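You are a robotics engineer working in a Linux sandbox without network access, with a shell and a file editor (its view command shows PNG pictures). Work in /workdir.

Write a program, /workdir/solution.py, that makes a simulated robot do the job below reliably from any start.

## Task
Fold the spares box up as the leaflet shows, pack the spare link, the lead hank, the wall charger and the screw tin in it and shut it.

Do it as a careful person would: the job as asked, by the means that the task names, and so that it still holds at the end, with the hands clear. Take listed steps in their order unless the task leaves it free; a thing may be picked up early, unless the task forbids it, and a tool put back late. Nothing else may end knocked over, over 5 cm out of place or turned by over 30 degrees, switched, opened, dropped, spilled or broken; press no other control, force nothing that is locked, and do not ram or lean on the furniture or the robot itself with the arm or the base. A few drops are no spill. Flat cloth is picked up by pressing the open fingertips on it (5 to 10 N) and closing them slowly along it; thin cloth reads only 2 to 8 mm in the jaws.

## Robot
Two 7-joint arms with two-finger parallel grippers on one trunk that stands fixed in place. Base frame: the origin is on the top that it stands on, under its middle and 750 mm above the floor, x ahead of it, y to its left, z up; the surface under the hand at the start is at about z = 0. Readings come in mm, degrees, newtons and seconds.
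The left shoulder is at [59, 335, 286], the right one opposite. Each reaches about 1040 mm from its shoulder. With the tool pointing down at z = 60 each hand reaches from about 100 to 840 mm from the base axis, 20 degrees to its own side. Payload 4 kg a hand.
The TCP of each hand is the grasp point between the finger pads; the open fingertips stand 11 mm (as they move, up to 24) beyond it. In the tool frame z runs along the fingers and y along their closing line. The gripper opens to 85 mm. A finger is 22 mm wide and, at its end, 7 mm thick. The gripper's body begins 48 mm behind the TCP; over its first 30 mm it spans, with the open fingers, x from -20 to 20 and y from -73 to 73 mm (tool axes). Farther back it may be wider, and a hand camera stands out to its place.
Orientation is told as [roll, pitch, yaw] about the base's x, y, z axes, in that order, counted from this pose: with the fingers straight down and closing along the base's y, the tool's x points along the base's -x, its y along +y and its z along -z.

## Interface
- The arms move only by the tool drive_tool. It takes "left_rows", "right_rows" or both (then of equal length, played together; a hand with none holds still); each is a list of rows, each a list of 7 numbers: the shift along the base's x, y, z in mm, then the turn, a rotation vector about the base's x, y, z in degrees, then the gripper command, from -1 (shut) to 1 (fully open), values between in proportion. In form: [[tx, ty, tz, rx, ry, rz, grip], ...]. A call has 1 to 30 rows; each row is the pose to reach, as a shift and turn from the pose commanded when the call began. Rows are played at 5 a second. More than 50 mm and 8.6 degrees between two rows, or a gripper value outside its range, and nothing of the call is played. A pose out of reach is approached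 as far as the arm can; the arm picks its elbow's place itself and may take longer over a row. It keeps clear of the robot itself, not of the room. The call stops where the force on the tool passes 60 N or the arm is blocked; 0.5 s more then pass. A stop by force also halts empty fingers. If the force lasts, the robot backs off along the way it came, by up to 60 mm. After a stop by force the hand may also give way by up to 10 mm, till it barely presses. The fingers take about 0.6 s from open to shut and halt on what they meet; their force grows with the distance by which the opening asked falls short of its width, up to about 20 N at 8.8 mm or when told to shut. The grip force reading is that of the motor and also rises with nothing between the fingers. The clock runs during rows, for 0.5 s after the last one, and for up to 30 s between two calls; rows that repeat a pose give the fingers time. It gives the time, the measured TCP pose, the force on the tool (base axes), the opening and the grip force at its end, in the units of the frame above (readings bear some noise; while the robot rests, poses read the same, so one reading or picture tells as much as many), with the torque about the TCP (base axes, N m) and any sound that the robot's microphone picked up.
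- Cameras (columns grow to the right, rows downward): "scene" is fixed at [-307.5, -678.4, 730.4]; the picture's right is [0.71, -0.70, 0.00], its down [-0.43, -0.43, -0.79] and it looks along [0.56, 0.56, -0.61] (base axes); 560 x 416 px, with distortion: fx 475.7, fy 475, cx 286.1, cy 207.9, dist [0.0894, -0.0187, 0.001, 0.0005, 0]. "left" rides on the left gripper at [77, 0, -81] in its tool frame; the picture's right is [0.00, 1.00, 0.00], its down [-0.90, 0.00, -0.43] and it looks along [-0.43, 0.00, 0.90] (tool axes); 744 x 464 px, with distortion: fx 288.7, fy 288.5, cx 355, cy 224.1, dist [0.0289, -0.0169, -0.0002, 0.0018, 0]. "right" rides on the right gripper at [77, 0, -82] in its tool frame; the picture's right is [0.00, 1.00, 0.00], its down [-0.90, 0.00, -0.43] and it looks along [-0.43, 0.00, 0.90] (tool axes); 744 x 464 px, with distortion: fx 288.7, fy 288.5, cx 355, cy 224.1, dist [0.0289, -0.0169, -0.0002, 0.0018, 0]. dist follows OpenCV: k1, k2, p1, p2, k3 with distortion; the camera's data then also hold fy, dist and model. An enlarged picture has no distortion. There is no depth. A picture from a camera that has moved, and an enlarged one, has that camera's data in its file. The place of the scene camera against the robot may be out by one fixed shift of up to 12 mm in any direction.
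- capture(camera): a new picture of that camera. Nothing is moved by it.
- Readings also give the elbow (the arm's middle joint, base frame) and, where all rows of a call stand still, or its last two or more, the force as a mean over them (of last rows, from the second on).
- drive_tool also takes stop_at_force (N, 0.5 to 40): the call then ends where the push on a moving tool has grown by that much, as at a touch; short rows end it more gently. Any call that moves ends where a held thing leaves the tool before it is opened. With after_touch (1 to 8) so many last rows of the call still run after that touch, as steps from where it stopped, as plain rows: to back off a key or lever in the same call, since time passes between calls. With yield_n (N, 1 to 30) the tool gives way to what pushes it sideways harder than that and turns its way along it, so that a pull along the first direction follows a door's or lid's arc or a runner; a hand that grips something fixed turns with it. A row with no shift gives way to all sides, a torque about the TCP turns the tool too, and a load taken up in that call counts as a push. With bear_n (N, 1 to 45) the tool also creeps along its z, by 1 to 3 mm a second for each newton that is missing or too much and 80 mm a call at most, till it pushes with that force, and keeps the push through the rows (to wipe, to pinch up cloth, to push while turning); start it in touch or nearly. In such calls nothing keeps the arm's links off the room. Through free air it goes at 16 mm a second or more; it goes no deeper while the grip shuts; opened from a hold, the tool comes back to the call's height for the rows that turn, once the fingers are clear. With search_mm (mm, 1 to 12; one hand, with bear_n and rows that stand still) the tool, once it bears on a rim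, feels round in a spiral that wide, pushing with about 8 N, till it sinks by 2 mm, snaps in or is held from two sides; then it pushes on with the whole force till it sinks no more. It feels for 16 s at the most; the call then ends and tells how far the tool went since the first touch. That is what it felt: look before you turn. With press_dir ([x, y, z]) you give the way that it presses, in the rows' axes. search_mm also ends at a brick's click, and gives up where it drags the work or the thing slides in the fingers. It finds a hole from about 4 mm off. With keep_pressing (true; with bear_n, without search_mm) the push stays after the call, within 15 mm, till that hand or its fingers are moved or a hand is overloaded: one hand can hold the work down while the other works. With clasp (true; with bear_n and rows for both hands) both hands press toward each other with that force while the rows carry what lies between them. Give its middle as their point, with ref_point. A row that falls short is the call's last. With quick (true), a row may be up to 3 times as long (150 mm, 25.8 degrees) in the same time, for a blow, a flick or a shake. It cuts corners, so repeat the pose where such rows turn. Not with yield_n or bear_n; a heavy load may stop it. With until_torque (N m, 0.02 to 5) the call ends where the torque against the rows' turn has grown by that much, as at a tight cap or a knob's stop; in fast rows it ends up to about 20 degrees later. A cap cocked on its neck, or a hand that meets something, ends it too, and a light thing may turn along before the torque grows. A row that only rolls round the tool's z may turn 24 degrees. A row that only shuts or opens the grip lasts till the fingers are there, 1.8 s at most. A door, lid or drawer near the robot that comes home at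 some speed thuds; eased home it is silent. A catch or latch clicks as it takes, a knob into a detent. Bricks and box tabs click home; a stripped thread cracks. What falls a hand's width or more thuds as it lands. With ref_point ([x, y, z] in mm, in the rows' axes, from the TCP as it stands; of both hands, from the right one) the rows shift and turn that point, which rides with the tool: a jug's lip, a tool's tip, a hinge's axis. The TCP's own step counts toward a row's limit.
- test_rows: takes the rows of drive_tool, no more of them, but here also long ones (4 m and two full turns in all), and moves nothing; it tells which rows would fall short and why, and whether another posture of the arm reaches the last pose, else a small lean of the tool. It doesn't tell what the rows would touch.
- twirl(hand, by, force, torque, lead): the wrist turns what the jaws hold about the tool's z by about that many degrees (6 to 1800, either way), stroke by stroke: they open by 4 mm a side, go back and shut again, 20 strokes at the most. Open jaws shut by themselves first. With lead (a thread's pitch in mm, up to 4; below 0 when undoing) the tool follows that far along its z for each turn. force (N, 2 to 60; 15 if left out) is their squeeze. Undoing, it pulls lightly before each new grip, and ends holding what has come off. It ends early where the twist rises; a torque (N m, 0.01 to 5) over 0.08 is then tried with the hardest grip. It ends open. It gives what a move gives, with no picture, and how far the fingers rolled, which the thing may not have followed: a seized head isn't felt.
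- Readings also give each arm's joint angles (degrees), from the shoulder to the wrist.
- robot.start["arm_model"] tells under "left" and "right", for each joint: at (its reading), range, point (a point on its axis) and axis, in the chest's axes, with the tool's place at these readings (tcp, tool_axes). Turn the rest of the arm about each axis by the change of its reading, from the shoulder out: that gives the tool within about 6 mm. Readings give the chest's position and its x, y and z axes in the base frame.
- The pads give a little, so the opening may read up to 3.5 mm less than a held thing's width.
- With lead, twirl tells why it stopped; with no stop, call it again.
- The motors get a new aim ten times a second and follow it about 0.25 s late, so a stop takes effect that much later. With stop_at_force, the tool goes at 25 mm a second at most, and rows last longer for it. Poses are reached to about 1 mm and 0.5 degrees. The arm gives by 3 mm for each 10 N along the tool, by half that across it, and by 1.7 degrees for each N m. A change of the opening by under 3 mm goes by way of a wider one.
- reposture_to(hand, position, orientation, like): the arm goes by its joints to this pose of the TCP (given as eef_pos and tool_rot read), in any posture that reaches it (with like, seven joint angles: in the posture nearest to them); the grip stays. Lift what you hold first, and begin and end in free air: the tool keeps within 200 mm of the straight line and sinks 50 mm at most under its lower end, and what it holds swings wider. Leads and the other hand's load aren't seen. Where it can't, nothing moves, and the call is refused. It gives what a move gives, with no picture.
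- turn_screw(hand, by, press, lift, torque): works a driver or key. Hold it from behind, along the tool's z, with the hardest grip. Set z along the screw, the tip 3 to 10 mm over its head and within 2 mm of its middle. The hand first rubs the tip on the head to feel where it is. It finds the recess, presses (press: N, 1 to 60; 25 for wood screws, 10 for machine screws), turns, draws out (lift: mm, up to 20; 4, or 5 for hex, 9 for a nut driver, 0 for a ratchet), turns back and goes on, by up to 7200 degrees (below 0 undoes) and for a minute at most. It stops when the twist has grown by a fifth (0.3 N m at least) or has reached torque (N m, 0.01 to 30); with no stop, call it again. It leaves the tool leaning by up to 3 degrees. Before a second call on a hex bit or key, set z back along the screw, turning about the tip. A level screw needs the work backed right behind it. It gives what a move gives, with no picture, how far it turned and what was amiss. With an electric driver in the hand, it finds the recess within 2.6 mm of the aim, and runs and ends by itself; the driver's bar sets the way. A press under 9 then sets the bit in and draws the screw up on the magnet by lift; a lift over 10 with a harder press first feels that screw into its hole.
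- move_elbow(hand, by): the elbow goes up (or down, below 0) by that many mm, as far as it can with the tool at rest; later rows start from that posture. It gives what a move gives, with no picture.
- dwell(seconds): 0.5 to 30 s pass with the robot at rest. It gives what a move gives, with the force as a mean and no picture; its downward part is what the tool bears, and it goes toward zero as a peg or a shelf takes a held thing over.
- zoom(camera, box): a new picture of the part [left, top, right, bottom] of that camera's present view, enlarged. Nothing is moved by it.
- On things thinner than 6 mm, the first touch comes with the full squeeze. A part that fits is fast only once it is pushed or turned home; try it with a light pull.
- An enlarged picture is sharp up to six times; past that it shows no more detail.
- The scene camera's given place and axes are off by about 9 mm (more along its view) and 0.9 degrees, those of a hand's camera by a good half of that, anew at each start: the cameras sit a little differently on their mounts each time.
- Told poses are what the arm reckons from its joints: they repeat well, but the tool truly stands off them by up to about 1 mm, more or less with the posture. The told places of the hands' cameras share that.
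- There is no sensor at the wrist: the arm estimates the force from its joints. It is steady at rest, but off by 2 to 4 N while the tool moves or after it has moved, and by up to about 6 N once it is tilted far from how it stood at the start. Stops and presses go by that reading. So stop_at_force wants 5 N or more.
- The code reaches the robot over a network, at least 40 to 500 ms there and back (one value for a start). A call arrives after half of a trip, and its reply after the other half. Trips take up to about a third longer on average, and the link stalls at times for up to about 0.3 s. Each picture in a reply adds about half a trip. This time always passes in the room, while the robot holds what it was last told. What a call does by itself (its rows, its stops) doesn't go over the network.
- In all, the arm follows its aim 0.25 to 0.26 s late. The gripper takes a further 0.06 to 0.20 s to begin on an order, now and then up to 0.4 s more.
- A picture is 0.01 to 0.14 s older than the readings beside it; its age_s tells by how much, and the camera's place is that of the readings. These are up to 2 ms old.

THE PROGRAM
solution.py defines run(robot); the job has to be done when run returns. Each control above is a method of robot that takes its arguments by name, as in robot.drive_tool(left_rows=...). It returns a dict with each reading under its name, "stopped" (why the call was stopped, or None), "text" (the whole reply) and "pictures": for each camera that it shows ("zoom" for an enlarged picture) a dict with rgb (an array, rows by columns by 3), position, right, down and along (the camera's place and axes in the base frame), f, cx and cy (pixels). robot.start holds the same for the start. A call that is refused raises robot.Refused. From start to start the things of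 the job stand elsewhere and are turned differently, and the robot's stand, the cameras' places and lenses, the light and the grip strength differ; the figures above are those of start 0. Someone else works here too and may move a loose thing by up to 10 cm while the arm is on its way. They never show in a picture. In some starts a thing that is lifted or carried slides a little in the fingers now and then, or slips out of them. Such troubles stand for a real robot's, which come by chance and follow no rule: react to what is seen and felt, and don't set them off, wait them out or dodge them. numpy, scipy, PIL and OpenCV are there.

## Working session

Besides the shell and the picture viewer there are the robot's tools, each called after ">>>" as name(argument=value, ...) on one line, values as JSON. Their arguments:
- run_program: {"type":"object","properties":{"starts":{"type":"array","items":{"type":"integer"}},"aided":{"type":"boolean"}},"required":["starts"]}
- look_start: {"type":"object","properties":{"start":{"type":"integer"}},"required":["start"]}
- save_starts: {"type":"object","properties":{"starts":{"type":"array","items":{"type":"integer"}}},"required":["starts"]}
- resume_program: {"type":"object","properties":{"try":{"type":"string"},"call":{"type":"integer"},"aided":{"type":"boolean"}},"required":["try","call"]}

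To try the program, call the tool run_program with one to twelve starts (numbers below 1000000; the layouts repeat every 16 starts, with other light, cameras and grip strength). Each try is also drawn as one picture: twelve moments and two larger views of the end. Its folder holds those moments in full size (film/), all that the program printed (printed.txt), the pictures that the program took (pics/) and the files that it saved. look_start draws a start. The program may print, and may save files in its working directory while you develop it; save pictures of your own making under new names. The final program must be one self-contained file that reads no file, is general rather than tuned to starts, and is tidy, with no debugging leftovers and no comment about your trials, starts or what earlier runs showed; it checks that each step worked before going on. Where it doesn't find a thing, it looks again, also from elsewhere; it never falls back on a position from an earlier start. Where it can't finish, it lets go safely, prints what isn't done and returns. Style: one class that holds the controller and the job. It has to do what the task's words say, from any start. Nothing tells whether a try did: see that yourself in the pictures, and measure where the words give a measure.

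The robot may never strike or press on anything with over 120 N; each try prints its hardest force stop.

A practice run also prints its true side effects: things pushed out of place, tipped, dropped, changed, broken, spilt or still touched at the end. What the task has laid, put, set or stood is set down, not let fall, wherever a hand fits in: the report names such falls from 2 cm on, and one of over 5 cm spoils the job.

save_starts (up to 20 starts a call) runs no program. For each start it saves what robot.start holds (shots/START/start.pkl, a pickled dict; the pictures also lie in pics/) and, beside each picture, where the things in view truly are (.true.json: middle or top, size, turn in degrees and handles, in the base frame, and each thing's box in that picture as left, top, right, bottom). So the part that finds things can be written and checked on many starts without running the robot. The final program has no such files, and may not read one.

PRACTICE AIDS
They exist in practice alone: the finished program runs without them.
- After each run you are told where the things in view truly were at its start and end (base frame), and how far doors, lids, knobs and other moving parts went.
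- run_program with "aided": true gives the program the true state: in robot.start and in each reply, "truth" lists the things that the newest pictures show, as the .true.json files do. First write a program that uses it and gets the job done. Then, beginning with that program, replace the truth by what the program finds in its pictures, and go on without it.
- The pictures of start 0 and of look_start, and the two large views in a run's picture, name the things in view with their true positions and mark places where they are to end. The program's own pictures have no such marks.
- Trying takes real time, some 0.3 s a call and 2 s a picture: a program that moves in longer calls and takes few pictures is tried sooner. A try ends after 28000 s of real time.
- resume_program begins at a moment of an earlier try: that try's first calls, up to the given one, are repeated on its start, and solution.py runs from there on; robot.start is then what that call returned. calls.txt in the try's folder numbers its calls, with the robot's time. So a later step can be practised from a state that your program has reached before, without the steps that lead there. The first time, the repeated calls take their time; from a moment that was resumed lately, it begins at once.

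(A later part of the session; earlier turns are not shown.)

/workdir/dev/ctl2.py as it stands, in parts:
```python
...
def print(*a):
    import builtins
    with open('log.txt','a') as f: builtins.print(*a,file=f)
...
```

```bash
cd /workdir; ls; ls runs | tail -30; cat dev/base.py; cat dev/ctl2.py
```

```text
dev
lg.sh
mk.sh
mon.py
pics
runs
shots
solution.py
start0
002_start2
003_start8
004_start8
005_start9
006_start9
007_start9
008_start9
009_start9
010_start9
011_start9
012_start2
013_start9
014_start7
015_start9
016_start7
017_start9
018_start9
019_start9
020_start7
021_start9
022_start9
023_start9
import numpy as np, cv2, pickle, json
from scipy.spatial.transform import Rotation as Rot
R0 = np.diag([-1.0, 1.0, -1.0])
def rot_of(rpy):
    return Rot.from_euler('xyz', rpy, degrees=True).as_matrix() @ R0
def rv(v): return Rot.from_rotvec(np.radians(v)).as_matrix()
def project(cam, P):
    d = np.asarray(P, float) - cam['position']
    z = d @ np.asarray(cam['along']); z = np.maximum(z, 1e-3)
    x = d @ np.asarray(cam['right']) / z; y = d @ np.asarray(cam['down']) / z
    if cam.get('dist') is not None:
        k1,k2,p1,p2,k3 = cam['dist']
        r2 = np.minimum(x*x+y*y, 2.5)
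        s = 1+r2*(k1+r2*(k2+r2*k3))
        x, y = x*s+2*p1*x*y+p2*(r2+2*x*x), y*s+p1*(r2+2*y*y)+2*p2*x*y
    return np.stack([cam['f']*x+cam['cx'], cam.get('fy',cam['f'])*y+cam['cy']], -1)
def ortho(cam, origin, ex, ey, w, h, res):
    u,v = np.meshgrid(np.arange(int(w/res))*res, np.arange(int(h/res))*res)
    P = np.asarray(origin,float)+u[...,None]*np.asarray(ex,float)+v[...,None]*np.asarray(ey,float)
    uv = project(cam,P).astype(np.float32)
    return cv2.remap(cam['rgb'],uv[...,0],uv[...,1],cv2.INTER_CUBIC)
def loadpic(p):
    from PIL import Image
    c = json.load(open(p[:-4]+'.json')); 
    for k in ('position','right','down','along'): c[k]=np.array(c[k])
    c['rgb']=np.array(Image.open(p).convert('RGB')); return c
np.set_printoptions(suppress=True,precision=1,linewidth=200)
HANDS=('left','right'); SG={'left':1,'right':-1}; OTHER={'left':'right','right':'left'}
sd=lambda a:np.sin(np.radians(a)); cd=lambda a:np.cos(np.radians(a))
def unit(v): v=np.asarray(v,float); return v/np.linalg.norm(v)
def tip_len(w): return 11+np.sqrt(57.5**2-(min(w,85)/2-5.6)**2)-44.1
def logrot(R): return np.degrees(Rot.from_matrix(R).as_rotvec())
def print(*a):
    import builtins
    with open('log.txt','a') as f: builtins.print(*a,file=f)
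# pose: x y z yaw lean_x lean_y opening ; lean = direction in which the wrist leans, degrees
def axes(q): return rv([-q[5],q[4],0])@rv([0,0,q[3]])@R0
def spheres(q):
    w=q[6]; f=w/85; t=tip_len(w)
    S=[(0,0,-105,40),(0,0,-145,46),(0,0,-190,47),(0,0,-235,47),(0,0,-280,48),(0,0,-320,52),(-40,0,-85,22),(-40,0,-108,22),(80,0,-93,24),(52,0,-108,12)]
    for g in (1,-1):
        S+=[(0,g*(w/2+4),t-11,11),(0,g*(w/2+4),t-30,12),(0,g*15,-65,25),(55,g*25,-160,28)]
        a=np.array([20+42*f,-22-18*f]); b=np.array([52+10*f,-62-20*f])
        S+=[(0,g*p[0],p[1],15) for p in (a,(a+b)/2,b)]
    S=np.array(S,float)
    return np.column_stack([q[:3]+S[:,:3]@axes(q).T,S[:,3]])
def gap(A,B): return (np.linalg.norm(A[:,None,:3]-B[None,:,:3],axis=2)-A[:,None,3]-B[None,:,3]).min()
def reach(h,q): return np.linalg.norm(q[:3]-309.5*axes(q)[:,2]-[60,330*SG[h],286])
class Ctl:
    O=np.zeros(3); A=0.; d=1
    def __init__(s, robot):
        s.robot=robot; s.st=robot.start; s.cmd={h:np.array([0,0,0,0,0,0,85.]) for h in HANDS}; s.truth={}; s.quiet=False
        for h in HANDS: s.sync(h); s.cmd[h][6]=float(np.clip(s.st[h+'_gripper_width'],0,85))
        s.note(s.st)
    def resume(s,yaws):
        for h,y in zip(HANDS,yaws): s.cmd[h][3]=y; s.sync(h)
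    def note(s,r):
        for t in r.get('truth') or []: s.truth[t['name'].replace('spares box ','')]=t
    def pos(s,h): return np.array(s.st[h+'_eef_pos'])
    def force(s,h): return np.array(s.st[h+'_wrist_force'])
    def sync(s,h):
        R=rot_of(s.st[h+'_tool_rot']); up=-R[:,2]
        lean=np.degrees(np.arccos(np.clip(up[2],-1,1)))*up[:2]/max(np.linalg.norm(up[:2]),1e-9)
        M=rv([lean[1],-lean[0],0])@R@R0.T; old=s.cmd[h]
        yaw=old[3]+(np.degrees(np.arctan2(M[1,0],M[0,0]))-old[3]+180)%360-180
        s.cmd[h]=np.array([*s.pos(h),yaw,*lean,old[6]])
    def rows(s,h,poses):
        q0=s.cmd[h]; Rr=axes(q0)
        return [[float(x) for x in [*(q[:3]-q0[:3]),*logrot(axes(q)@Rr.T),np.clip(q[6]/42.5-1,-1,1)]] for q in poses]
    def path(s,h,way,step=35,turn=7.5):
        out=[]; q0=s.cmd[h]
        for q in way:
            q=np.array(q,float); D=q-q0
            n=int(max(np.linalg.norm(D[:3])/step,np.linalg.norm(D[3:6])/turn)-1e-6)+1
            for k in range(1,n+1): out.append(np.append(q0[:6]+D[:6]*k/n,q[6]))
            q0=q
        return out
    def play(s,ways,tag='',step=35,**kw):
        paths={h:s.path(h,w,step) for h,w in ways.items()}
        n=max(len(p) for p in paths.values())
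        paths={h:p+[p[-1]]*(n-len(p)) for h,p in paths.items()}
        allp={h:paths.get(h,[s.cmd[h]]*n) for h in HANDS}
        g=min(gap(spheres(a),spheres(b)) for a,b in zip(allp['left'],allp['right']))
        rr=min(reach(h,q) for h,p in paths.items() for q in p)
        if g<8 or rr<256: print('   !! gap %.0f reach %.0f'%(g,rr))
        for i in range(0,n,20):
            r=s.robot.drive_tool(**{h+'_rows':s.rows(h,p[i:i+20]) for h,p in paths.items()},**kw); s.st=r
            for h,p in paths.items(): s.cmd[h]=p[i:i+20][-1]
            if i+20>=n or r['stopped'] or 'short by' in r['text']: s.log(tag,paths)
            if 'short by' in r['text']:
                for h in paths: s.sync(h)
                raise RuntimeError('short')
            if r['stopped']:
                for h in paths: s.sync(h)
                if 'stop_at_force' not in kw: raise RuntimeError(r['stopped'])
                return r['stopped']
    def go(s,h,*way,tag='',step=35,**kw): return s.play({h:way},tag,step,**kw)
    def at(s,h,**kw):
        q=s.cmd[h].copy()
        for k,v in kw.items():
            if k[0]=='d': q['xyz'.index(k[1])]+=v
            else: q[['x','y','z','yaw','lx','ly','w'].index(k)]=v
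        return q
    SHORT={'left side':'SL','right side':'SR','left front ear':'eLF','right front ear':'eRF','left back ear':'eLB','right back ear':'eRB','front wall':'h1','wall top':'h2','inner wall':'h3','back wall':'BW','lid':'lid','lid flap':'flap','left lid wing':'WL','right lid wing':'WR'}
    def angles(s):
        return {s.SHORT.get(t['name'].replace('spares box ',''),t['name']):t['now'] for t in (s.st.get('truth') or []) if 'now' in t and t['name'].startswith('spares box')}
    last={}
    def log(s,tag,hands=HANDS):
        r=s.st; s.note(r); a=s.angles()
        ch=' '.join('%s=%.0f'%(k,v) for k,v in a.items() if abs(v-s.last.get(k,0))>1.4 and not s.last.__setitem__(k,v))
        b=s.truth.get('spares box')
        if b and not np.allclose(s.last.get('box',0),b['centre']+[b['yaw'],b['tilt']],atol=1.1):
            s.last['box']=b['centre']+[b['yaw'],b['tilt']]; ch+=' box'+str(s.last['box'])
        f=lambda v:'('+','.join('%.1f'%x for x in v)+')'; g=lambda v:'('+','.join('%.0f'%x for x in v)+')'
        print('%5.0f %s'%(r['time'],tag),*['| %s p%s e%s F%s w%.0f g%.0f el%s'%(h[0],g(s.loc(s.pos(h))),f(s.vec(s.pos(h)-s.cmd[h][:3])),g(s.vec(s.force(h))),r[h+'_gripper_width'],r[h+'_grip_force'],g(r[h+'_elbow'])) for h in hands],r['stopped'] or '',*[l for l in r['text'].split('\n') if any(k in l for k in('sound','short','heard','click'))],'>>',ch)
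    @property
    def B(s): return rv([0,0,s.A])
    def loc(s,p): return (np.asarray(p)-s.O)@s.B
    def vec(s,v): return np.asarray(v)@s.B
    def W(s,p): return s.O+s.B@np.array(p,float)
    def look(s,c):
        r=s.robot.capture(camera=c); s.st={**s.st,**r}; s.note(r); return r['pictures'][c]
    def frame(s):
        s.note(s.st)
        L={'spares box':(0,0),'back wall':(66.6,0),'front wall':(-66.6,0),'left side':(0,96.45),'right side':(0,-96.45)}
        for n,q,par in (('lid',(104.5,0),['back wall']),('lid flap',(227.5,0),['back wall','lid']),('left lid wing',(166.3,92),['back wall','lid']),('right lid wing',(166.3,-92),['back wall','lid'])):
            if all(k in s.truth and abs(s.truth[k]['now'])<4 for k in par): L[n]=q
        now={t['name'].replace('spares box ','') for t in s.st['truth']}
        ks=[k for k in L if k in now]
        A=np.array([L[k] for k in ks],float); P=np.array([s.truth[k].get('pivot',s.truth[k]['centre'])[:2] for k in ks])
        a=np.degrees(np.angle((((P-P.mean(0))@[1,1j])*np.conj((A-A.mean(0))@[1,1j])).sum()))
        s.O=np.append(P.mean(0)-rv([0,0,a])[:2,:2]@A.mean(0),0)
        s.d=1 if abs(a)<90 else -1; s.A=(a+90)%180-90
        print('frame',s.O,round(s.A,2),s.d,len(ks))
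    def q(s,tip,yaw,lean=(0,0),w=0,side=None):
        """pose whose fingertips' middle (or the pad on the given side) is at tip; all in the work frame"""
        q=np.array([0,0,0,yaw+s.A,*(s.B[:2,:2]@lean),w],float); R=axes(q)
        off=0 if side is None else np.sign(s.vec(R[:,1])[:2]@side)*w/2
        q[:3]=s.W(tip)-R@[0,off,tip_len(w)]
        return q
```

```bash
cd /workdir; cat dev/ops2.py; echo ------; cat dev/e6.py; echo ------; cat dev/e8.py; cat mk.sh lg.sh mon.py
```

```text
HS,LS=96.45,38.3
class Ops(Ctl):
    def over(s,h,q,z=100):
        a=s.cmd[h].copy(); b=np.array(q); top=max(z,q[2]); way=[]
        if a[2]<top-1: a[2]=top; way.append(a)
        b[2]=top
        return way+[b,q]
    def park(s,h,x=290,y=190,z=200):
        s.go(h,*s.over(h,np.array([x,SG[h]*y,z,0,0,0,85.]),z)[:-1],tag='park')
    def hold(s,h,a,b,yaw=0,lean=(0,0),z=-9):
        Q=lambda z:s.q([a,b,z],yaw,lean)
        s.go(h,*s.over(h,Q(12)),*[Q(k) for k in (6,1,-3,z)],tag='hold')
    def lift(s,h,z=100): s.go(h,s.at(h,z=z),tag='up')
    def fold(s,h,P,n,L,yaw,top=137,w=70,lean=4.1,bite=13,r=None,verbose=True):
        P=np.array(P,float); n=np.array(n,float); z0=-0.8
        Q=lambda x,z:s.q([*(P+n*x),z],yaw,n*lean,w,n)
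        s.go(h,*s.over(h,Q(L-8,9)),Q(L+5,7),Q(L+5,3),Q(L+5,z0),Q(L+5,z0),tag='down')
        s.go(h,*[Q(L+k,z0) for k in np.linspace(2,-bite,6)],tag='press')
        s.go(h,*[Q((L-bite)*cd(a),z0+(L-3)*sd(a)) for a in (4,10,17,24,31,38,45)],tag='lift')
        r=r or 0.72*L
        z1=z0+(L-3)*sd(45)
        s.go(h,*[Q((L-bite)*cd(45)*k,z1+(r-z1)*(1-k)) for k in (0.75,0.5,0.25)],Q(1.5,r),tag='push')
        pt=lambda a:Q(r*cd(a)+1.5*sd(a),1.5+r*sd(a)-1.5*cd(a))
        s.go(h,*[pt(a) for a in np.linspace(100,top,6)],tag='over')
        s.go(h,*[pt(a) for a in np.linspace(top-15,85,4)],Q(18,r),Q(20,r+22),tag='off')
    def side(s,h,a,**kw):
        g=SG[h]; s.fold(h,(a,g*HS),(0,g),LS,0,**kw)
    def carry(s,h,a,b,O,A,yaw=0,w=40,n=None):
        g=np.sign(b)
        s.go(h,*s.over(h,s.q([a,b+7*g,12],yaw,w=w)),tag='straddle')
        s.go(h,s.q([a,b+3*g,12],yaw,w=20),s.q([a,b,12],yaw),s.q([a,b,12],yaw),tag='pinch')
        s.O=np.append(O,0); s.A=A
        s.go(h,s.q([a,b,12],yaw),step=15,tag='slide')
        s.go(h,s.q([a,b+3*g,12],yaw,w=20),s.q([a,b+7*g,12],yaw,w=w),s.q([a,b+7*g,14],yaw,w=w),s.q([a,b+7*g,60],yaw,w=w),tag='free')
    def ear(s,h,e,end=118,lean=(0,0),yaw=0):
        g=SG[h]; lean=np.array(lean,float)
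        def Q(ph,r,z=14):
            q=s.q([e*(63.2+r*cd(ph)),g*(105-r*sd(ph)),28.],yaw,lean)
            R=axes(q); q[:3]+=R[:,2]*(28-z)/-R[2,2]; return q
        s.go(h,*s.over(h,Q(-42,38)),tag='ear down')
        s.go(h,*[Q(ph,35) for ph in (*range(-30,106,15),end)],tag='ear')
        s.go(h,*[Q(ph,35) for ph in (90,70,50,35)],tag='ear off')
    def start_view(s):
        s.go('right',s.at('right',dz=40))
        s.go('left',[260,0,330,0,22,0,85]); s.look('left'); s.go('left',[260,130,200,0,0,0,85])
        s.frame()
------
def run(robot):
    c=Ops(robot); c.start_view()
    c.hold('right',-5,-50)
    c.side('left',45)
    c.lift('right'); c.park('right',y=130,z=300)
    c.carry('left',30,HS,(220,15),0); c.frame()
    c.hold('left',5,55)
    c.side('right',45); c.frame()
    c.ear('right',1)
    c.lift('left'); c.hold('left',35,55)
    c.ear('right',-1,lean=(0,10))
    c.lift('right'); c.lift('left'); c.go('left',c.q([35,110,80],0))
    c.hold('right',30,-60); c.frame()
    c.ear('left',1)
    c.ear('left',-1,lean=(0,-12))
    c.lift('left'); c.lift('right'); c.frame()
------
def face(h1,psi,d):
    """outer face point, d from the wall-top hinge; (outward, up) from the floor's front hinge"""
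    t=h1+psi
    return 37.9*cd(h1)+d*cd(t)+1.5*sd(t), 1.5+37.9*sd(h1)+d*sd(t)-1.5*cd(t)
def run(robot):
    c=Ops(robot); c.frame(); print(c.angles())
    c.park('right',y=130,z=300); c.carry('left',30,HS,(222,29),0); c.frame()
    c.go('left',[290,190,200,0,0,0,85])
    c.hold('right',45,-42,yaw=-180,lean=(5,-6),z=-11)
    h='left'; n=np.array([-1.,0]); w=60; P=np.array([-66.6,32]); z0=-0.8; bite=6
    Q=lambda x,z,w=w:c.q([*(P+n*x),z],90,n*4.6,w,n)
    c.go(h,[230,150,200,90,0,0,w])
    X=79.7
    c.go(h,*c.over(h,Q(X-8,9)),Q(X+4,7),Q(X+4,3),Q(X+4,z0),Q(X+4,z0),tag='down')
    c.go(h,*[Q(X+k,z0) for k in np.linspace(2,-bite,4)],tag='press')
    arc=lambda a:Q((X-bite-min(a,20)/14)*cd(a),z0+(X-bite/2)*sd(a))
    for seg in ((2,5,9),(13,17),(21,25),(30,35),(40,)):
        c.go(h,*[arc(a) for a in seg],tag='lift%d'%seg[-1])
    c.go(h,arc(30),Q(X-2,26),Q(X+4,15),Q(X+4,4),tag='rel'); c.frame()
    c.go(h,Q(X-4,4),*[Q(X*cd(a)-3,X*sd(a)-16) for a in (22,30,40,50,60,70,80)],Q(1.5,60),tag='raise')
    c.go(h,Q(1.5,50),Q(1.5,42),tag='sink')
    c.go(h,*[Q(1.5,42,k) for k in (45,30,15)],tag='close')
    def G(h1,tilt,w=0):
        return c.q([*(P+n*(37.9*cd(h1)-3*sd(tilt))),1.5+37.9*sd(h1)+3*cd(tilt)],90,-n*tilt,w)
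    c.go(h,G(90,0),G(90,0),G(90,0),tag='pinch')
    for h1,t in ((75,3),(60,6),(45,9),(30,12),(22,14),(45,14),(70,14)):
        c.go(h,G(h1,t),step=6,tag='bend%d'%h1)
    c.go(h,G(50,0),G(40,0,30),G(40,0,30),tag='open')
    c.go(h,c.at(h,z=120),tag='up'); c.frame()
#!/bin/bash
cd /workdir/dev; cat base.py ctl2.py ops2.py "$@" > ../solution.py
#!/bin/bash
d=$(ls -d /workdir/runs/* | tail -1); f=$(find $d -name log.txt | head -1); cat $f | cut -c1-${1:-220}; tail -3 $d/printed.txt
import sys,glob
from PIL import Image, ImageDraw
# usage: mon.py out cols scale files...
out,cols,sc=sys.argv[1],int(sys.argv[2]),float(sys.argv[3]); fs=sys.argv[4:]
ims=[Image.open(f).convert('RGB') for f in fs]
W=int(max(i.width for i in ims)*sc);H=int(max(i.height for i in ims)*sc)
m=Image.new('RGB',(W*cols,H*((len(ims)+cols-1)//cols)))
for k,i in enumerate(ims):
    i=i.resize((int(i.width*sc),int(i.height*sc)),Image.LANCZOS); ImageDraw.Draw(i).text((3,3),fs[k].split('/')[-1],fill=(255,255,0))
    m.paste(i,((k%cols)*W,(k//cols)*H))
m.save(out)
```

View /workdir/start0/pics/000_scene.png

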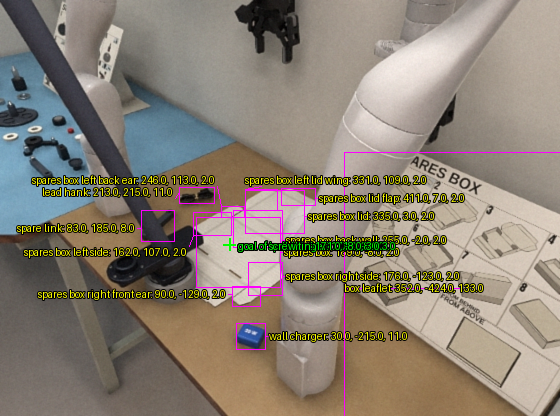

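```bash
cd /workdir; ls runs/023_start9 runs/023_start9/* | head -50; cat runs/023_start9/*/log.txt runs/023_start9/log.txt 2>/dev/null | cut -c1-220; cat runs/018_start9/*/log.txt runs/018_start9/log.txt 2>/dev/null| cut -c1-220; ls pics
```

```text
runs/023_start9/calls.txt
runs/023_start9/film.png
runs/023_start9/log.txt
runs/023_start9/printed.txt
runs/023_start9/solution.py

runs/023_start9:
calls.txt
film
film.png
log.txt
printed.txt
solution.py

runs/023_start9/film:
00_88s.png
01_94s.png
02_94s.png
03_99s.png
04_107s.png
05_113s.png
06_113s.png
07_119s.png
08_127s.png
09_134s.png
10_134s.png
11_139s.png
frame [219.4  18.6   0. ] -0.34 1 5
{'eLF': 74.0, 'eRB': 73.0, 'SR': 62.3, 'eRF': 76.8, 'SL': 63.9, 'BW': 0.1, 'h1': 0.0, 'h2': -0.0, 'h3': -0.0, 'eLB': 72.1}
   !! gap 4 reach 377
   92 park | r p(72,-148,300) e(0.1,-0.2,-0.2) F(0,1,0) w85 g0 el(87,-348,705)  >> eLF=74 SL=64 eLB=72 eRF=77 SR=62 eRB=73 box[219.0, 19.0, 2.0, -90.0, 0]
   94 straddle | l p(31,103,34) e(0.6,0.0,-0.4) F(0,0,0) w40 g0 el(256,221,642)  >> 
   95 pinch | l p(30,97,37) e(0.4,0.1,1.3) F(-0,2,3) w3 g35 el(253,220,643)  >> SL=90
   96 slide | l p(30,96,37) e(-0.4,-0.7,1.3) F(-4,-1,8) w3 g35 el(253,226,645)  >>  box[220.0, 27.0, 2.0, -90.0, 0]
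   98 free | l p(30,104,82) e(0.3,0.2,-0.3) F(-0,-0,-1) w40 g0 el(225,279,670)  >> SL=66
frame [220.4  27.4   0. ] -0.24 1 6
   99  | l p(69,162,200) e(-0.4,-0.6,0.1) F(-1,-1,-0) w85 g0 el(99,349,704)  >> 
  107 hold | r p(47,-44,27) e(0.2,0.2,13.8) F(-5,-6,35) w0 g29 el(251,-168,624)  >> 
  110  | l p(9,123,200) e(-0.0,0.4,0.4) F(0,1,-0) w60 g0 el(71,337,706)  >> 
  113 down | l p(-122,32,21) e(-0.4,0.4,0.7) F(1,0,3) w60 g0 el(95,105,640)  >> 
  115 press | l p(-118,34,20) e(-6.0,2.0,-0.1) F(-14,3,4) w62 g7 el(105,106,639)  >>  box[222.0, 29.0, 1.0, -91.0, 0]
  116 lift9 | l p(-116,35,31) e(-5.2,3.1,-1.2) F(-11,4,-1) w62 g6 el(115,121,647)  >> h3=4 h2=4 h1=4 box[224.0, 29.0, 1.0, -91.0, 0]
  117 lift17 | l p(-112,35,43) e(-4.6,2.6,-0.3) F(-12,3,1) w62 g6 el(125,136,654)  >> h3=8 h2=9 h1=7
  118 lift25 | l p(-104,32,53) e(-0.6,0.1,-0.3) F(-1,0,-0) w60 g0 el(131,150,660)  >> h2=-0 h3=0 h1=0
  119 lift35 | l p(-97,32,64) e(0.2,0.3,-0.4) F(-2,0,-0) w60 g0 el(138,167,666)  >> 
  120 lift40 | l p(-94,32,71) e(0.0,-0.2,0.8) F(-1,-1,-1) w60 g0 el(141,175,669)  >> 
  122 rel | l p(-122,32,25) e(-0.3,-0.2,0.1) F(0,0,0) w60 g0 el(99,111,643)  >> 
frame [224.4  29.    0. ] -0.95 1 5
  124 raise | l p(-40,33,82) e(0.0,0.7,0.4) F(-1,1,0) w60 g0 el(175,204,670)  >> 
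  126 sink | l p(-40,33,63) e(-0.1,0.5,-0.1) F(-0,1,0) w60 g0 el(178,183,662)  >> 
  127 close | l p(-62,32,67) e(0.4,0.2,0.0) F(1,0,-0) w15 g0 el(162,181,666)  >> 
  128 pinch | l p(-66,32,67) e(0.2,0.5,0.2) F(1,0,0) w0 g32 el(191,191,661)  >> 
  129 bend75 | l p(-74,32,65) e(0.7,-0.2,0.0) F(0,0,-0) w0 g32 el(208,195,656)  >> 
  130 bend60 | l p(-83,32,61) e(-0.4,-0.3,-0.2) F(1,-0,0) w0 g33 el(222,194,650)  >> 
  132 bend45 | l p(-89,32,55) e(-0.2,-0.1,-0.1) F(0,0,0) w0 g32 el(241,194,640)  >> 
  133 bend30 | l p(-94,32,47) e(-0.5,-0.4,0.2) F(0,0,1) w0 g32 el(262,191,628)  >> 
  134 bend22 | l p(-95,32,42) e(0.3,-0.3,-0.1) F(-0,-0,1) w0 g32 el(278,193,619)  >> 
  135 bend45 | l p(-87,32,55) e(-0.1,-0.1,0.2) F(-2,1,-0) w0 g32 el(278,210,625)  >> 
   !! gap 8 reach 320
  136 bend70 | l p(-73,32,64) e(0.2,0.3,0.3) F(-1,-0,1) w0 g32 el(282,225,627)  >> 
  138 open | l p(-96,32,53) e(-0.4,0.5,0.2) F(1,-0,-0) w30 g0 el(172,165,656)  >> 
  139 up | l p(-95,32,120) e(0.3,-0.3,0.3) F(-0,0,0) w30 g0 el(157,243,686)  >> 
frame [224.4  29.8   0. ] -0.9 1 5
frame [219.4  18.6   0. ] -0.34 1 5
{'eLF': 74.0, 'eRB': 73.0, 'SR': 62.3, 'SL': 63.9, 'BW': 0.1, 'h1': 0.0, 'h2': -0.0, 'h3': -0.0, 'eLB': 72.1, 'WR': 0.0}
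   91  | l p(70,172,200) e(0.5,0.2,0.1) F(-1,-1,-0) w85 g0 el(93,338,705)  >> eRB=73 SR=62 eLB=72 SL=64 eLF=74 box[219.0, 19.0, 2.0, -90.0, 0]
   99 hold | r p(35,-25,27) e(0.4,-0.5,11.5) F(-5,-7,28) w0 g30 el(186,-114,624)  >> 
  102  | l p(10,131,200) e(0.1,-0.7,-0.1) F(1,0,-0) w70 g0 el(70,335,707)  >> 
   !! gap 6 reach 266
  105 down | l p(-120,48,19) e(-0.1,-0.3,0.7) F(0,-1,2) w70 g0 el(90,104,639)  >> eLF=63
  107 press | l p(-113,49,18) e(-4.8,1.2,-0.1) F(-14,2,2) w72 g7 el(101,104,639)  >>  box[221.0, 19.0, 1.0, -91.0, 0]
  108   75,3 | l p(-112,50,21) e(-4.3,2.1,-0.4) F(-12,2,-1) w71 g6 el(105,109,641)  >> 
  109   74,8 | l p(-112,50,26) e(-4.7,2.1,-0.5) F(-13,2,-1) w71 g6 el(110,117,645)  >> h2=3 h3=3 h1=3
  110   72,14 | l p(-110,50,32) e(-4.8,2.4,-0.3) F(-13,3,-0) w71 g7 el(117,126,649)  >> h3=5 h2=6 h1=4
  111   69,20 | l p(-107,50,38) e(-5.5,2.3,-0.6) F(-14,4,1) w72 g7 el(124,134,653)  >> h3=9 h2=9 box[223.0, 20.0, 1.0, -91.0, 0]
  112   65,26 | l p(-104,50,45) e(-5.7,2.4,0.6) F(-15,5,3) w72 g9 el(131,145,657)  >> h3=13 h2=14 h1=6
  113   60,31 | l p(-98,51,50) e(-4.7,2.6,-0.2) F(-12,3,4) w72 g8 el(138,153,660)  >> h3=16 h2=28 h1=2
  114   52,35 | l p(-90,50,55) e(-5.0,2.3,1.3) F(-13,3,9) w72 g8 el(146,163,662)  >> h2=42 h1=-0
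  115   44,38 | l p(-82,50,59) e(-4.9,2.4,2.5) F(-12,5,14) w72 g9 el(154,171,664)  >> h2=54
  116   36,41 | l p(-72,50,63) e(-2.8,2.4,3.1) F(-7,5,14) w72 g7 el(160,178,665)  >> h2=68
  116   28,44 | l p(-62,50,64) e(-0.9,2.3,1.5) F(-5,3,8) w71 g3 el(163,181,666)  >> h2=80
   !! gap 4 reach 290
  118   20,46 | l p(-53,48,65) e(0.3,0.5,-0.1) F(-1,1,-0) w70 g0 el(165,182,665)  >> h2=38 h3=4
   !! gap -3 reach 293
  118   12,48 | l p(-45,49,67) e(0.3,0.5,-0.1) F(-2,0,0) w70 g0 el(169,186,666)  >> 
   !! gap -10 reach 296
  119   4,48 | l p(-36,48,67) e(1.0,0.3,-0.1) F(-2,1,0) w70 g0 el(175,188,665)  >> 
   !! gap -17 reach 298
  120   -4,48 | l p(-36,48,67) e(-7.0,0.3,-0.1) F(-2,1,1) w70 g0 el(174,188,665)  left hand out of reach, approached as far as the arm can: row 1 (row 1: the arm would meet the other arm; short by 8.0 mm and 0.0 degrees)
```

```bash
cd /workdir; python3 -c "
import json,glob
f=sorted(glob.glob('shots/9/pics/*scene.true.json'))[0]
d=json.load(open(f))
d=d if isinstance(d,list) else d.get('things',d)
for t in d: print({k:v for k,v in t.items() if k not in('box',)})
"; cat runs/017_start9/log.txt | cut -c1-200; cat runs/017_start9/calls.txt | head -60
```

```text
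{'name': 'spares box', 'centre': [200.0, -16.0, 2.0], 'size': [193.0, 133.0, 3.0], 'yaw': -96.0, 'tilt': 0, 'foot_top_z': [0.0, 3.0]}
{'name': 'spare link', 'centre': [132.0, 222.0, 8.0], 'size': [109.0, 19.0, 16.0], 'yaw': 3.0, 'tilt': 0, 'foot_top_z': [0.0, 17.0]}
{'name': 'spares box inside', 'top': [201.0, -16.0, 3.0], 'size': [166.0, 96.0], 'yaw': -96.0}
{'name': 'lead hank', 'centre': [270.0, 171.0, 11.0], 'size': [92.0, 33.0, 22.0], 'yaw': -3.0, 'tilt': 0, 'foot_top_z': [0.0, 22.0]}
{'name': 'wall charger', 'centre': [55.0, -198.0, 11.0], 'size': [44.0, 34.0, 22.0], 'yaw': -120.0, 'tilt': 0, 'foot_top_z': [0.0, 22.0]}
{'name': 'screw tin', 'centre': [130.0, -263.0, 9.0], 'size': [35.0, 35.0, 18.0], 'yaw': -68.0, 'tilt': 0, 'foot_top_z': [0.0, 18.0]}
{'name': 'box leaflet', 'centre': [368.0, -372.0, 133.0], 'size': [420.0, 193.0, 265.0], 'yaw': -87.0, 'tilt': 0, 'foot_top_z': [0.0, 265.0]}
{'name': 'spares box right lid wing', 'centre': [357.0, -139.0, 2.0], 'handles': [[364.0, -148.0, 2.0]], 'moves': 'turns', 'axis': [-0.99, 0.1, 0.0], 'pivot': [356.0, -125.0, 2.0], 'now': 0.0, 'shut_open': [90.0, 0.0]}
{'name': 'spares box left lid wing', 'centre': [379.0, 72.0, 2.0], 'handles': [[387.0, 79.0, 2.0]], 'moves': 'turns', 'axis': [0.99, -0.1, 0.0], 'pivot': [375.0, 58.0, 2.0], 'now': 0.0, 'shut_open': [90.0, 0.0]}
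{'name': 'spares box left back ear', 'centre': [296.0, 90.0, 2.0], 'handles': [[311.0, 80.0, 2.0]], 'moves': 'turns', 'axis': [-0.1, -0.99, 0.0], 'pivot': [275.0, 93.0, 2.0], 'now': 0.0, 'shut_open': [90.0, 0.0]}
{'name': 'spares box right back ear', 'centre': [272.0, -140.0, 2.0], 'handles': [[288.0, -137.0, 2.0]], 'moves': 'turns', 'axis': [-0.1, -0.99, 0.0], 'pivot': [251.0, -138.0, 2.0], 'now': 0.0, 'shut_open': [90.0, 0.0]}
{'name': 'spares box lid flap', 'centre': [441.0, -41.0, 2.0], 'handles': [[448.0, -42.0, 2.0]], 'moves': 'turns', 'axis': [-0.1, -0.99, 0.0], 'pivot': [426.0, -40.0, 2.0], 'now': 0.0, 'shut_open': [90.0, 0.0]}
{'name': 'spares box lid', 'centre': [365.0, -33.0, 2.0], 'moves': 'turns', 'axis': [-0.1, -0.99, 0.0], 'pivot': [304.0, -27.0, 2.0], 'now': -0.0, 'shut_open': [90.0, 0.0]}
{'name': 'spares box back wall', 'centre': [285.0, -25.0, 2.0], 'moves': 'turns', 'axis': [-0.1, -0.99, 0.0], 'pivot': [266.0, -23.0, 2.0], 'now': -0.0, 'shut_open': [90.0, 0.0]}
{'name': 'spares box left side', 'centre': [212.0, 99.0, 2.0], 'moves': 'turns', 'axis': [0.99, -0.1, 0.0], 'pivot': [210.0, 80.0, 2.0], 'now': 0.0, 'shut_open': [90.0, 0.0]}
{'name': 'spares box right side', 'centre': [188.0, -131.0, 2.0], 'moves': 'turns', 'axis': [-0.99, 0.1, 0.0], 'pivot': [190.0, -112.0, 2.0], 'now': 0.0, 'shut_open': [90.0, 0.0]}
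    1  | r p(413,-202,374) e(-0.4,-0.2,0.9) F(0,-1,-1) w85 g0 el(178,-411,682)  >>  box[200.0, -16.0, 2.0, -96.0, 0]
    3  | l p(260,-0,330) e(-0.5,-0.5,-0.1) F(1,1,-1) w85 g0 el(241,281,662)  >> 
    6  | l p(260,130,200) e(0.2,0.3,-0.5) F(-1,0,0) w85 g0 el(118,333,703)  >> 
frame [199.8 -16.    0. ] -6.06 1 7
   10 hold | r p(-6,-50,27) e(-1.0,-0.4,11.6) F(-1,-3,34) w0 g30 el(249,-170,626)  >> 
   13 down | l p(45,106,18) e(-0.1,-0.5,0.2) F(-1,-0,5) w70 g1 el(265,196,628)  >> 
   15 press | l p(45,99,17) e(-0.1,11.0,-1.1) F(2,18,2) w73 g9 el(266,189,625)  >> 
   17 lift | l p(45,88,44) e(-0.1,7.2,0.6) F(1,14,4) w72 g7 el(254,210,639)  >> SL=44
   19 push | l p(45,65,46) e(0.0,1.3,0.0) F(0,3,2) w71 g2 el(252,203,638)  >> SL=87
   !! gap 3 reach 339
   21 over | l p(45,45,40) e(-0.1,1.1,0.2) F(-0,4,3) w71 g2 el(254,186,630)  >> SL=130
   23 off | l p(44,83,69) e(-0.6,0.1,0.3) F(0,0,-1) w70 g0 el(244,237,653)  >> SL=66
   24 up | r p(-6,-50,100) e(-0.5,-0.3,0.1) F(-0,-1,-1) w0 g21 el(237,-250,659)  >> 
   27 park | r p(102,-104,300) e(0.6,-0.5,0.1) F(0,-1,-0) w85 g0 el(89,-354,705)  >> 
   28 straddle | l p(29,104,35) e(-0.6,0.1,0.2) F(0,0,1) w40 g0 el(249,197,637)  >> 
   30 pinch | l p(30,96,36) e(0.3,-0.0,0.3) F(-0,1,1) w3 g35 el(248,195,637)  >> SL=90 box[198.0, -16.0, 2.0, -96.0, 0]
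   31 slide | l p(30,96,37) e(-0.5,-0.2,0.6) F(0,-1,0) w3 g35 el(248,214,644)  >>  box[217.0, 14.0, 2.0, -90.0, 0]
   33 free | l p(30,104,82) e(-0.1,0.1,-0.2) F(1,0,-0) w40 g0 el(226,269,668)  >> SL=66 box[219.0, 18.0, 2.0, -90.0, 0]
frame [219.4  17.8   0. ] -0.19 1 7
   35 hold | l p(5,54,26) e(-0.5,-0.5,10.5) F(-4,3,32) w0 g30 el(239,173,633)  >> 
   39 down | r p(45,-106,19) e(-0.2,-0.3,1.1) F(1,-1,3) w70 g0 el(285,-217,623)  >> 
   40 press | r p(44,-98,18) e(-0.7,-10.4,-0.3) F(2,-15,3) w72 g9 el(288,-210,619)  >> 
   43 lift | r p(45,-89,43) e(-0.3,-8.3,0.3) F(2,-13,3) w72 g7 el(285,-235,629)  >> SR=42
   45 push | r p(45,-67,47) e(-0.5,-2.7,0.6) F(1,-4,2) w71 g3 el(285,-226,626)  >> SR=83
   !! gap 5 reach 343
   47 over | r p(45,-45,42) e(-0.3,-1.3,1.5) F(-1,-3,3) w71 g2 el(290,-210,617)  >> SR=128
   49 off | r p(45,-83,68) e(-0.1,0.1,-0.3) F(0,-0,-0) w70 g0 el(275,-258,640)  >> SR=65
frame [219.4  18.5   0. ] -0.27 1 6
   50 ear down | r p(91,-131,38) e(-0.4,-0.2,0.3) F(1,-1,-1) w0 g32 el(309,-269,620)  >> 
   53 ear | r p(46,-74,39) e(-0.4,-0.0,0.5) F(1,0,1) w0 g32 el(292,-215,618)  >> eRB=145 SR=63
   55 ear off | r p(92,-85,39) e(0.2,-0.4,0.5) F(-0,-0,-1) w0 g33 el(316,-243,608)  >> eRB=73 SR=59
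   56 up | l p(4,54,99) e(-0.9,-0.1,-0.7) F(0,0,-1) w0 g32 el(214,250,669)  >> 
   58 hold | l p(35,55,25) e(-0.0,-0.4,10.4) F(-3,4,32) w0 g30 el(263,190,627)  >> 
   62 ear down | r p(-91,-128,38) e(0.5,0.2,0.3) F(1,-1,-1) w0 g32 el(224,-148,628)  >> 
   !! gap 6 reach 295
   65 ear | r p(-47,-72,38) e(-0.0,0.2,0.5) F(-0,0,-1) w0 g32 el(258,-146,608)  >> eRF=146 SR=62
   67 ear off | r p(-92,-83,38) e(-0.4,0.4,-0.2) F(0,-1,-1) w0 g32 el(231,-130,614)  >> eRF=77
   68 up | r p(-93,-83,100) e(-0.7,-0.1,0.3) F(1,0,-1) w0 g32 el(216,-188,650)  >> 
   69 up | l p(35,55,100) e(-0.4,0.2,-0.3) F(0,1,-1) w0 g32 el(229,256,664)  >> 
   70  | l p(35,110,103) e(-0.5,0.1,-0.7) F(1,-1,1) w0 g32 el(212,295,677)  >> 
   73 hold | r p(29,-60,26) e(-0.6,0.1,11.4) F(-4,-4,30) w0 g30 el(287,-189,611)  >> 
frame [219.4  18.5   0. ] -0.27 1 7
   75 ear down | l p(92,130,40) e(0.3,-0.3,1.5) F(-0,1,5) w0 g32 el(285,272,637)  >> 
   78 ear | l p(46,74,38) e(-0.4,-0.2,0.2) F(1,-0,0) w0 g32 el(260,214,638)  >> eLB=143
   79 ear off | l p(92,85,38) e(-0.0,-0.2,-0.0) F(-1,-1,0) w0 g32 el(287,241,629)  >> eLB=72 SL=64
   82 ear down | l p(-91,128,37) e(0.3,-0.2,-0.6) F(-1,-1,1) w0 g32 el(191,146,641)  >> 
   !! gap -2 reach 269
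   85 ear | l p(-47,72,38) e(-0.0,-0.0,-0.1) F(-1,-1,0) w0 g32 el(227,147,626)  >> eLF=146
   86 ear off | l p(-92,83,38) e(0.3,-0.1,0.1) F(1,-0,-0) w0 g32 el(196,133,632)  >> eLF=74
   88 up | l p(-92,83,100) e(-0.2,-0.1,0.3) F(0,-0,-0) w0 g32 el(183,200,667)  >> 
   89 up | r p(30,-60,100) e(-0.4,-0.2,0.0) F(-0,1,-1) w0 g32 el(263,-249,646)  >> 
frame [219.4  18.6   0. ] -0.34 1 5
1 1.1 s drive_tool
2 3.3 s drive_tool
3 3.5 s capture
4 5.6 s drive_tool
5 9.7 s drive_tool
6 12.7 s drive_tool
7 14.6 s drive_tool
8 16.7 s drive_tool
9 18.7 s drive_tool
10 20.8 s drive_tool
11 22.8 s drive_tool
12 24.1 s drive_tool
13 26.8 s drive_tool
14 28.4 s drive_tool
15 29.7 s drive_tool
16 31.0 s drive_tool
17 32.7 s drive_tool
18 35.3 s drive_tool
19 38.6 s drive_tool
20 40.5 s drive_tool
21 42.7 s drive_tool
22 44.7 s drive_tool
23 46.6 s drive_tool
24 48.6 s drive_tool
25 50.3 s drive_tool
26 53.2 s drive_tool
27 54.8 s drive_tool
28 56.1 s drive_tool
29 58.2 s drive_tool
30 61.7 s drive_tool
31 65.4 s drive_tool
32 66.9 s drive_tool
33 68.0 s drive_tool
34 69.4 s drive_tool
35 70.5 s drive_tool
36 73.2 s drive_tool
37 74.8 s drive_tool
38 77.7 s drive_tool
39 79.2 s drive_tool
40 81.9 s drive_tool
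41 84.9 s drive_tool
42 86.4 s drive_tool
43 87.5 s drive_tool
44 88.9 s drive_tool
```

```bash
cd /workdir; ls runs/*/pics 2>/dev/null | head -80; ls runs/003_start8 runs/002_start2
```

```text
runs/002_start2/pics:
000_left.json
000_left.png
000_right.json
000_right.png
000_scene.json
000_scene.png

runs/003_start8/pics:
000_left.json
000_left.png
000_right.json
000_right.png
000_scene.json
000_scene.png
001_scene.json
001_scene.png
002_zoom.json
002_zoom.png
003_zoom.json
003_zoom.png
004_zoom.json
004_zoom.png
005_zoom.json
005_zoom.png
007_right.json
007_right.png
008_left.json
008_left.png
009_zoom.json
009_zoom.png
010_zoom.json
010_zoom.png

runs/004_start8/pics:
000_left.json
000_left.png
000_right.json
000_right.png
000_scene.json
000_scene.png
002_right.json
002_right.png
003_zoom.json
003_zoom.png
004_zoom.json
004_zoom.png
005_zoom.json
005_zoom.png
006_zoom.json
006_zoom.png
007_zoom.json
007_zoom.png
008_zoom.json
008_zoom.png
009_zoom.json
009_zoom.png
010_zoom.json
010_zoom.png
011_zoom.json
011_zoom.png
012_zoom.json
012_zoom.png
013_zoom.json
013_zoom.png
014_zoom.json
014_zoom.png
018_left.json
018_left.png
019_zoom.json
019_zoom.png
020_zoom.json
020_zoom.png
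021_zoom.json
021_zoom.png
022_zoom.json
022_zoom.png
023_zoom.json
023_zoom.png
024_zoom.json
runs/002_start2:
pics

runs/003_start8:
calls.txt
film
film.png
pics
printed.txt
solution.py
```

```bash
cd /workdir; cat /tmp/lay.py | head -50; python3 /tmp/lay.py; ls /tmp/*.png | head -30
```

```text
import json,glob,numpy as np,cv2
tp=json.load(open('dev/true_pose.json'))
half=[(-149,70),(-146,90),(-104.5,97),(-112,99),(-112,122),(-92.5,132.5),(89.5,134),(109,123.5),(109,100),(111,92),(144,120),(209,120),(220,92),(227.5,87),(257,80)]
out=np.array(half+[(u,-v) for u,v in half[::-1]])
ims=[]
for k in range(16):
    T={}
    for f in glob.glob(f'shots/{k}/pics/*.true.json'):
        for t in json.load(open(f))['things']: T[t['name']]=t
    im=np.full((480,420,3),255,np.uint8)
    px=lambda P:np.round(np.stack([(300-np.asarray(P)[...,1])*0.6+30,(520-np.asarray(P)[...,0])*0.6],-1)).astype(np.int32)
    x,y,a=tp[str(k)]; c,s=np.cos(np.radians(a)),np.sin(np.radians(a))
    cv2.polylines(im,[px(out@np.array([[c,s],[-s,c]])+[x,y])],True,(0,0,0))
    for n,t in T.items():
        if n.startswith('spares box') or 'size' not in t: continue
        c,s=np.cos(np.radians(t['yaw'])),np.sin(np.radians(t['yaw']))
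        q=np.array([[1,1],[1,-1],[-1,-1],[-1,1]])*np.array(t['size'][:2])/2
        P=q@np.array([[c,s],[-s,c]])+t['centre'][:2]
        cv2.polylines(im,[px(P)],True,(0,0,200) if 'leaf' in n else (200,0,0))
        if 'leaf' in n: print(k,np.round([x,y,a]),np.round(P).tolist())
    for q in ((0,0),(60,330),(60,-330)): cv2.circle(im,tuple(int(v) for v in px(q)),27,(0,120,0))
    for yy in (-200,-100,0,100,200): cv2.line(im,tuple(int(v) for v in px((490,yy))),tuple(int(v) for v in px((-100,yy))),(220,220,220))
    for xx in (0,100,200,300,400,490): cv2.line(im,tuple(int(v) for v in px((xx,340))),tuple(int(v) for v in px((xx,-340))),(220,220,220))
    cv2.putText(im,str(k),(5,20),0,0.7,(0,0,0),2)
    ims.append(im[:400])
cv2.imwrite('/tmp/a.png',np.vstack([np.hstack(ims[i:i+4]) for i in range(0,16,4)]))
0 [169.  -8.   4.] [[445.0, -636.0], [252.0, -632.0], [259.0, -212.0], [452.0, -216.0]]
1 [195.  44.  -0.] [[429.0, -518.0], [236.0, -512.0], [251.0, -92.0], [444.0, -98.0]]
4 [197.  -7. -12.] [[482.0, -604.0], [291.0, -630.0], [232.0, -214.0], [423.0, -188.0]]
5 [164. -36.   4.] [[462.0, -581.0], [269.0, -587.0], [254.0, -167.0], [447.0, -161.0]]
6 [188. -25.  11.] [[420.0, -621.0], [227.0, -617.0], [234.0, -197.0], [427.0, -201.0]]
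7 [188.   3.  10.] [[454.0, -618.0], [262.0, -618.0], [262.0, -198.0], [454.0, -198.0]]
8 [165. -33.   9.] [[478.0, -572.0], [287.0, -606.0], [214.0, -192.0], [405.0, -158.0]]
9 [200. -16.  -6.] [[475.0, -577.0], [283.0, -587.0], [261.0, -167.0], [453.0, -157.0]]
11 [146.  15.   7.] [[444.0, -616.0], [252.0, -606.0], [274.0, -186.0], [466.0, -196.0]]
12 [139. -44.  -1.] [[450.0, -609.0], [257.0, -613.0], [250.0, -193.0], [443.0, -189.0]]
13 [190. -43.  20.] [[407.0, -629.0], [214.0, -623.0], [229.0, -203.0], [422.0, -209.0]]
15 [132. -29.  -4.] [[461.0, -613.0], [268.0, -609.0], [275.0, -189.0], [468.0, -193.0]]
/tmp/a.png
/tmp/b.png
/tmp/m0.png
/tmp/m1.png
```

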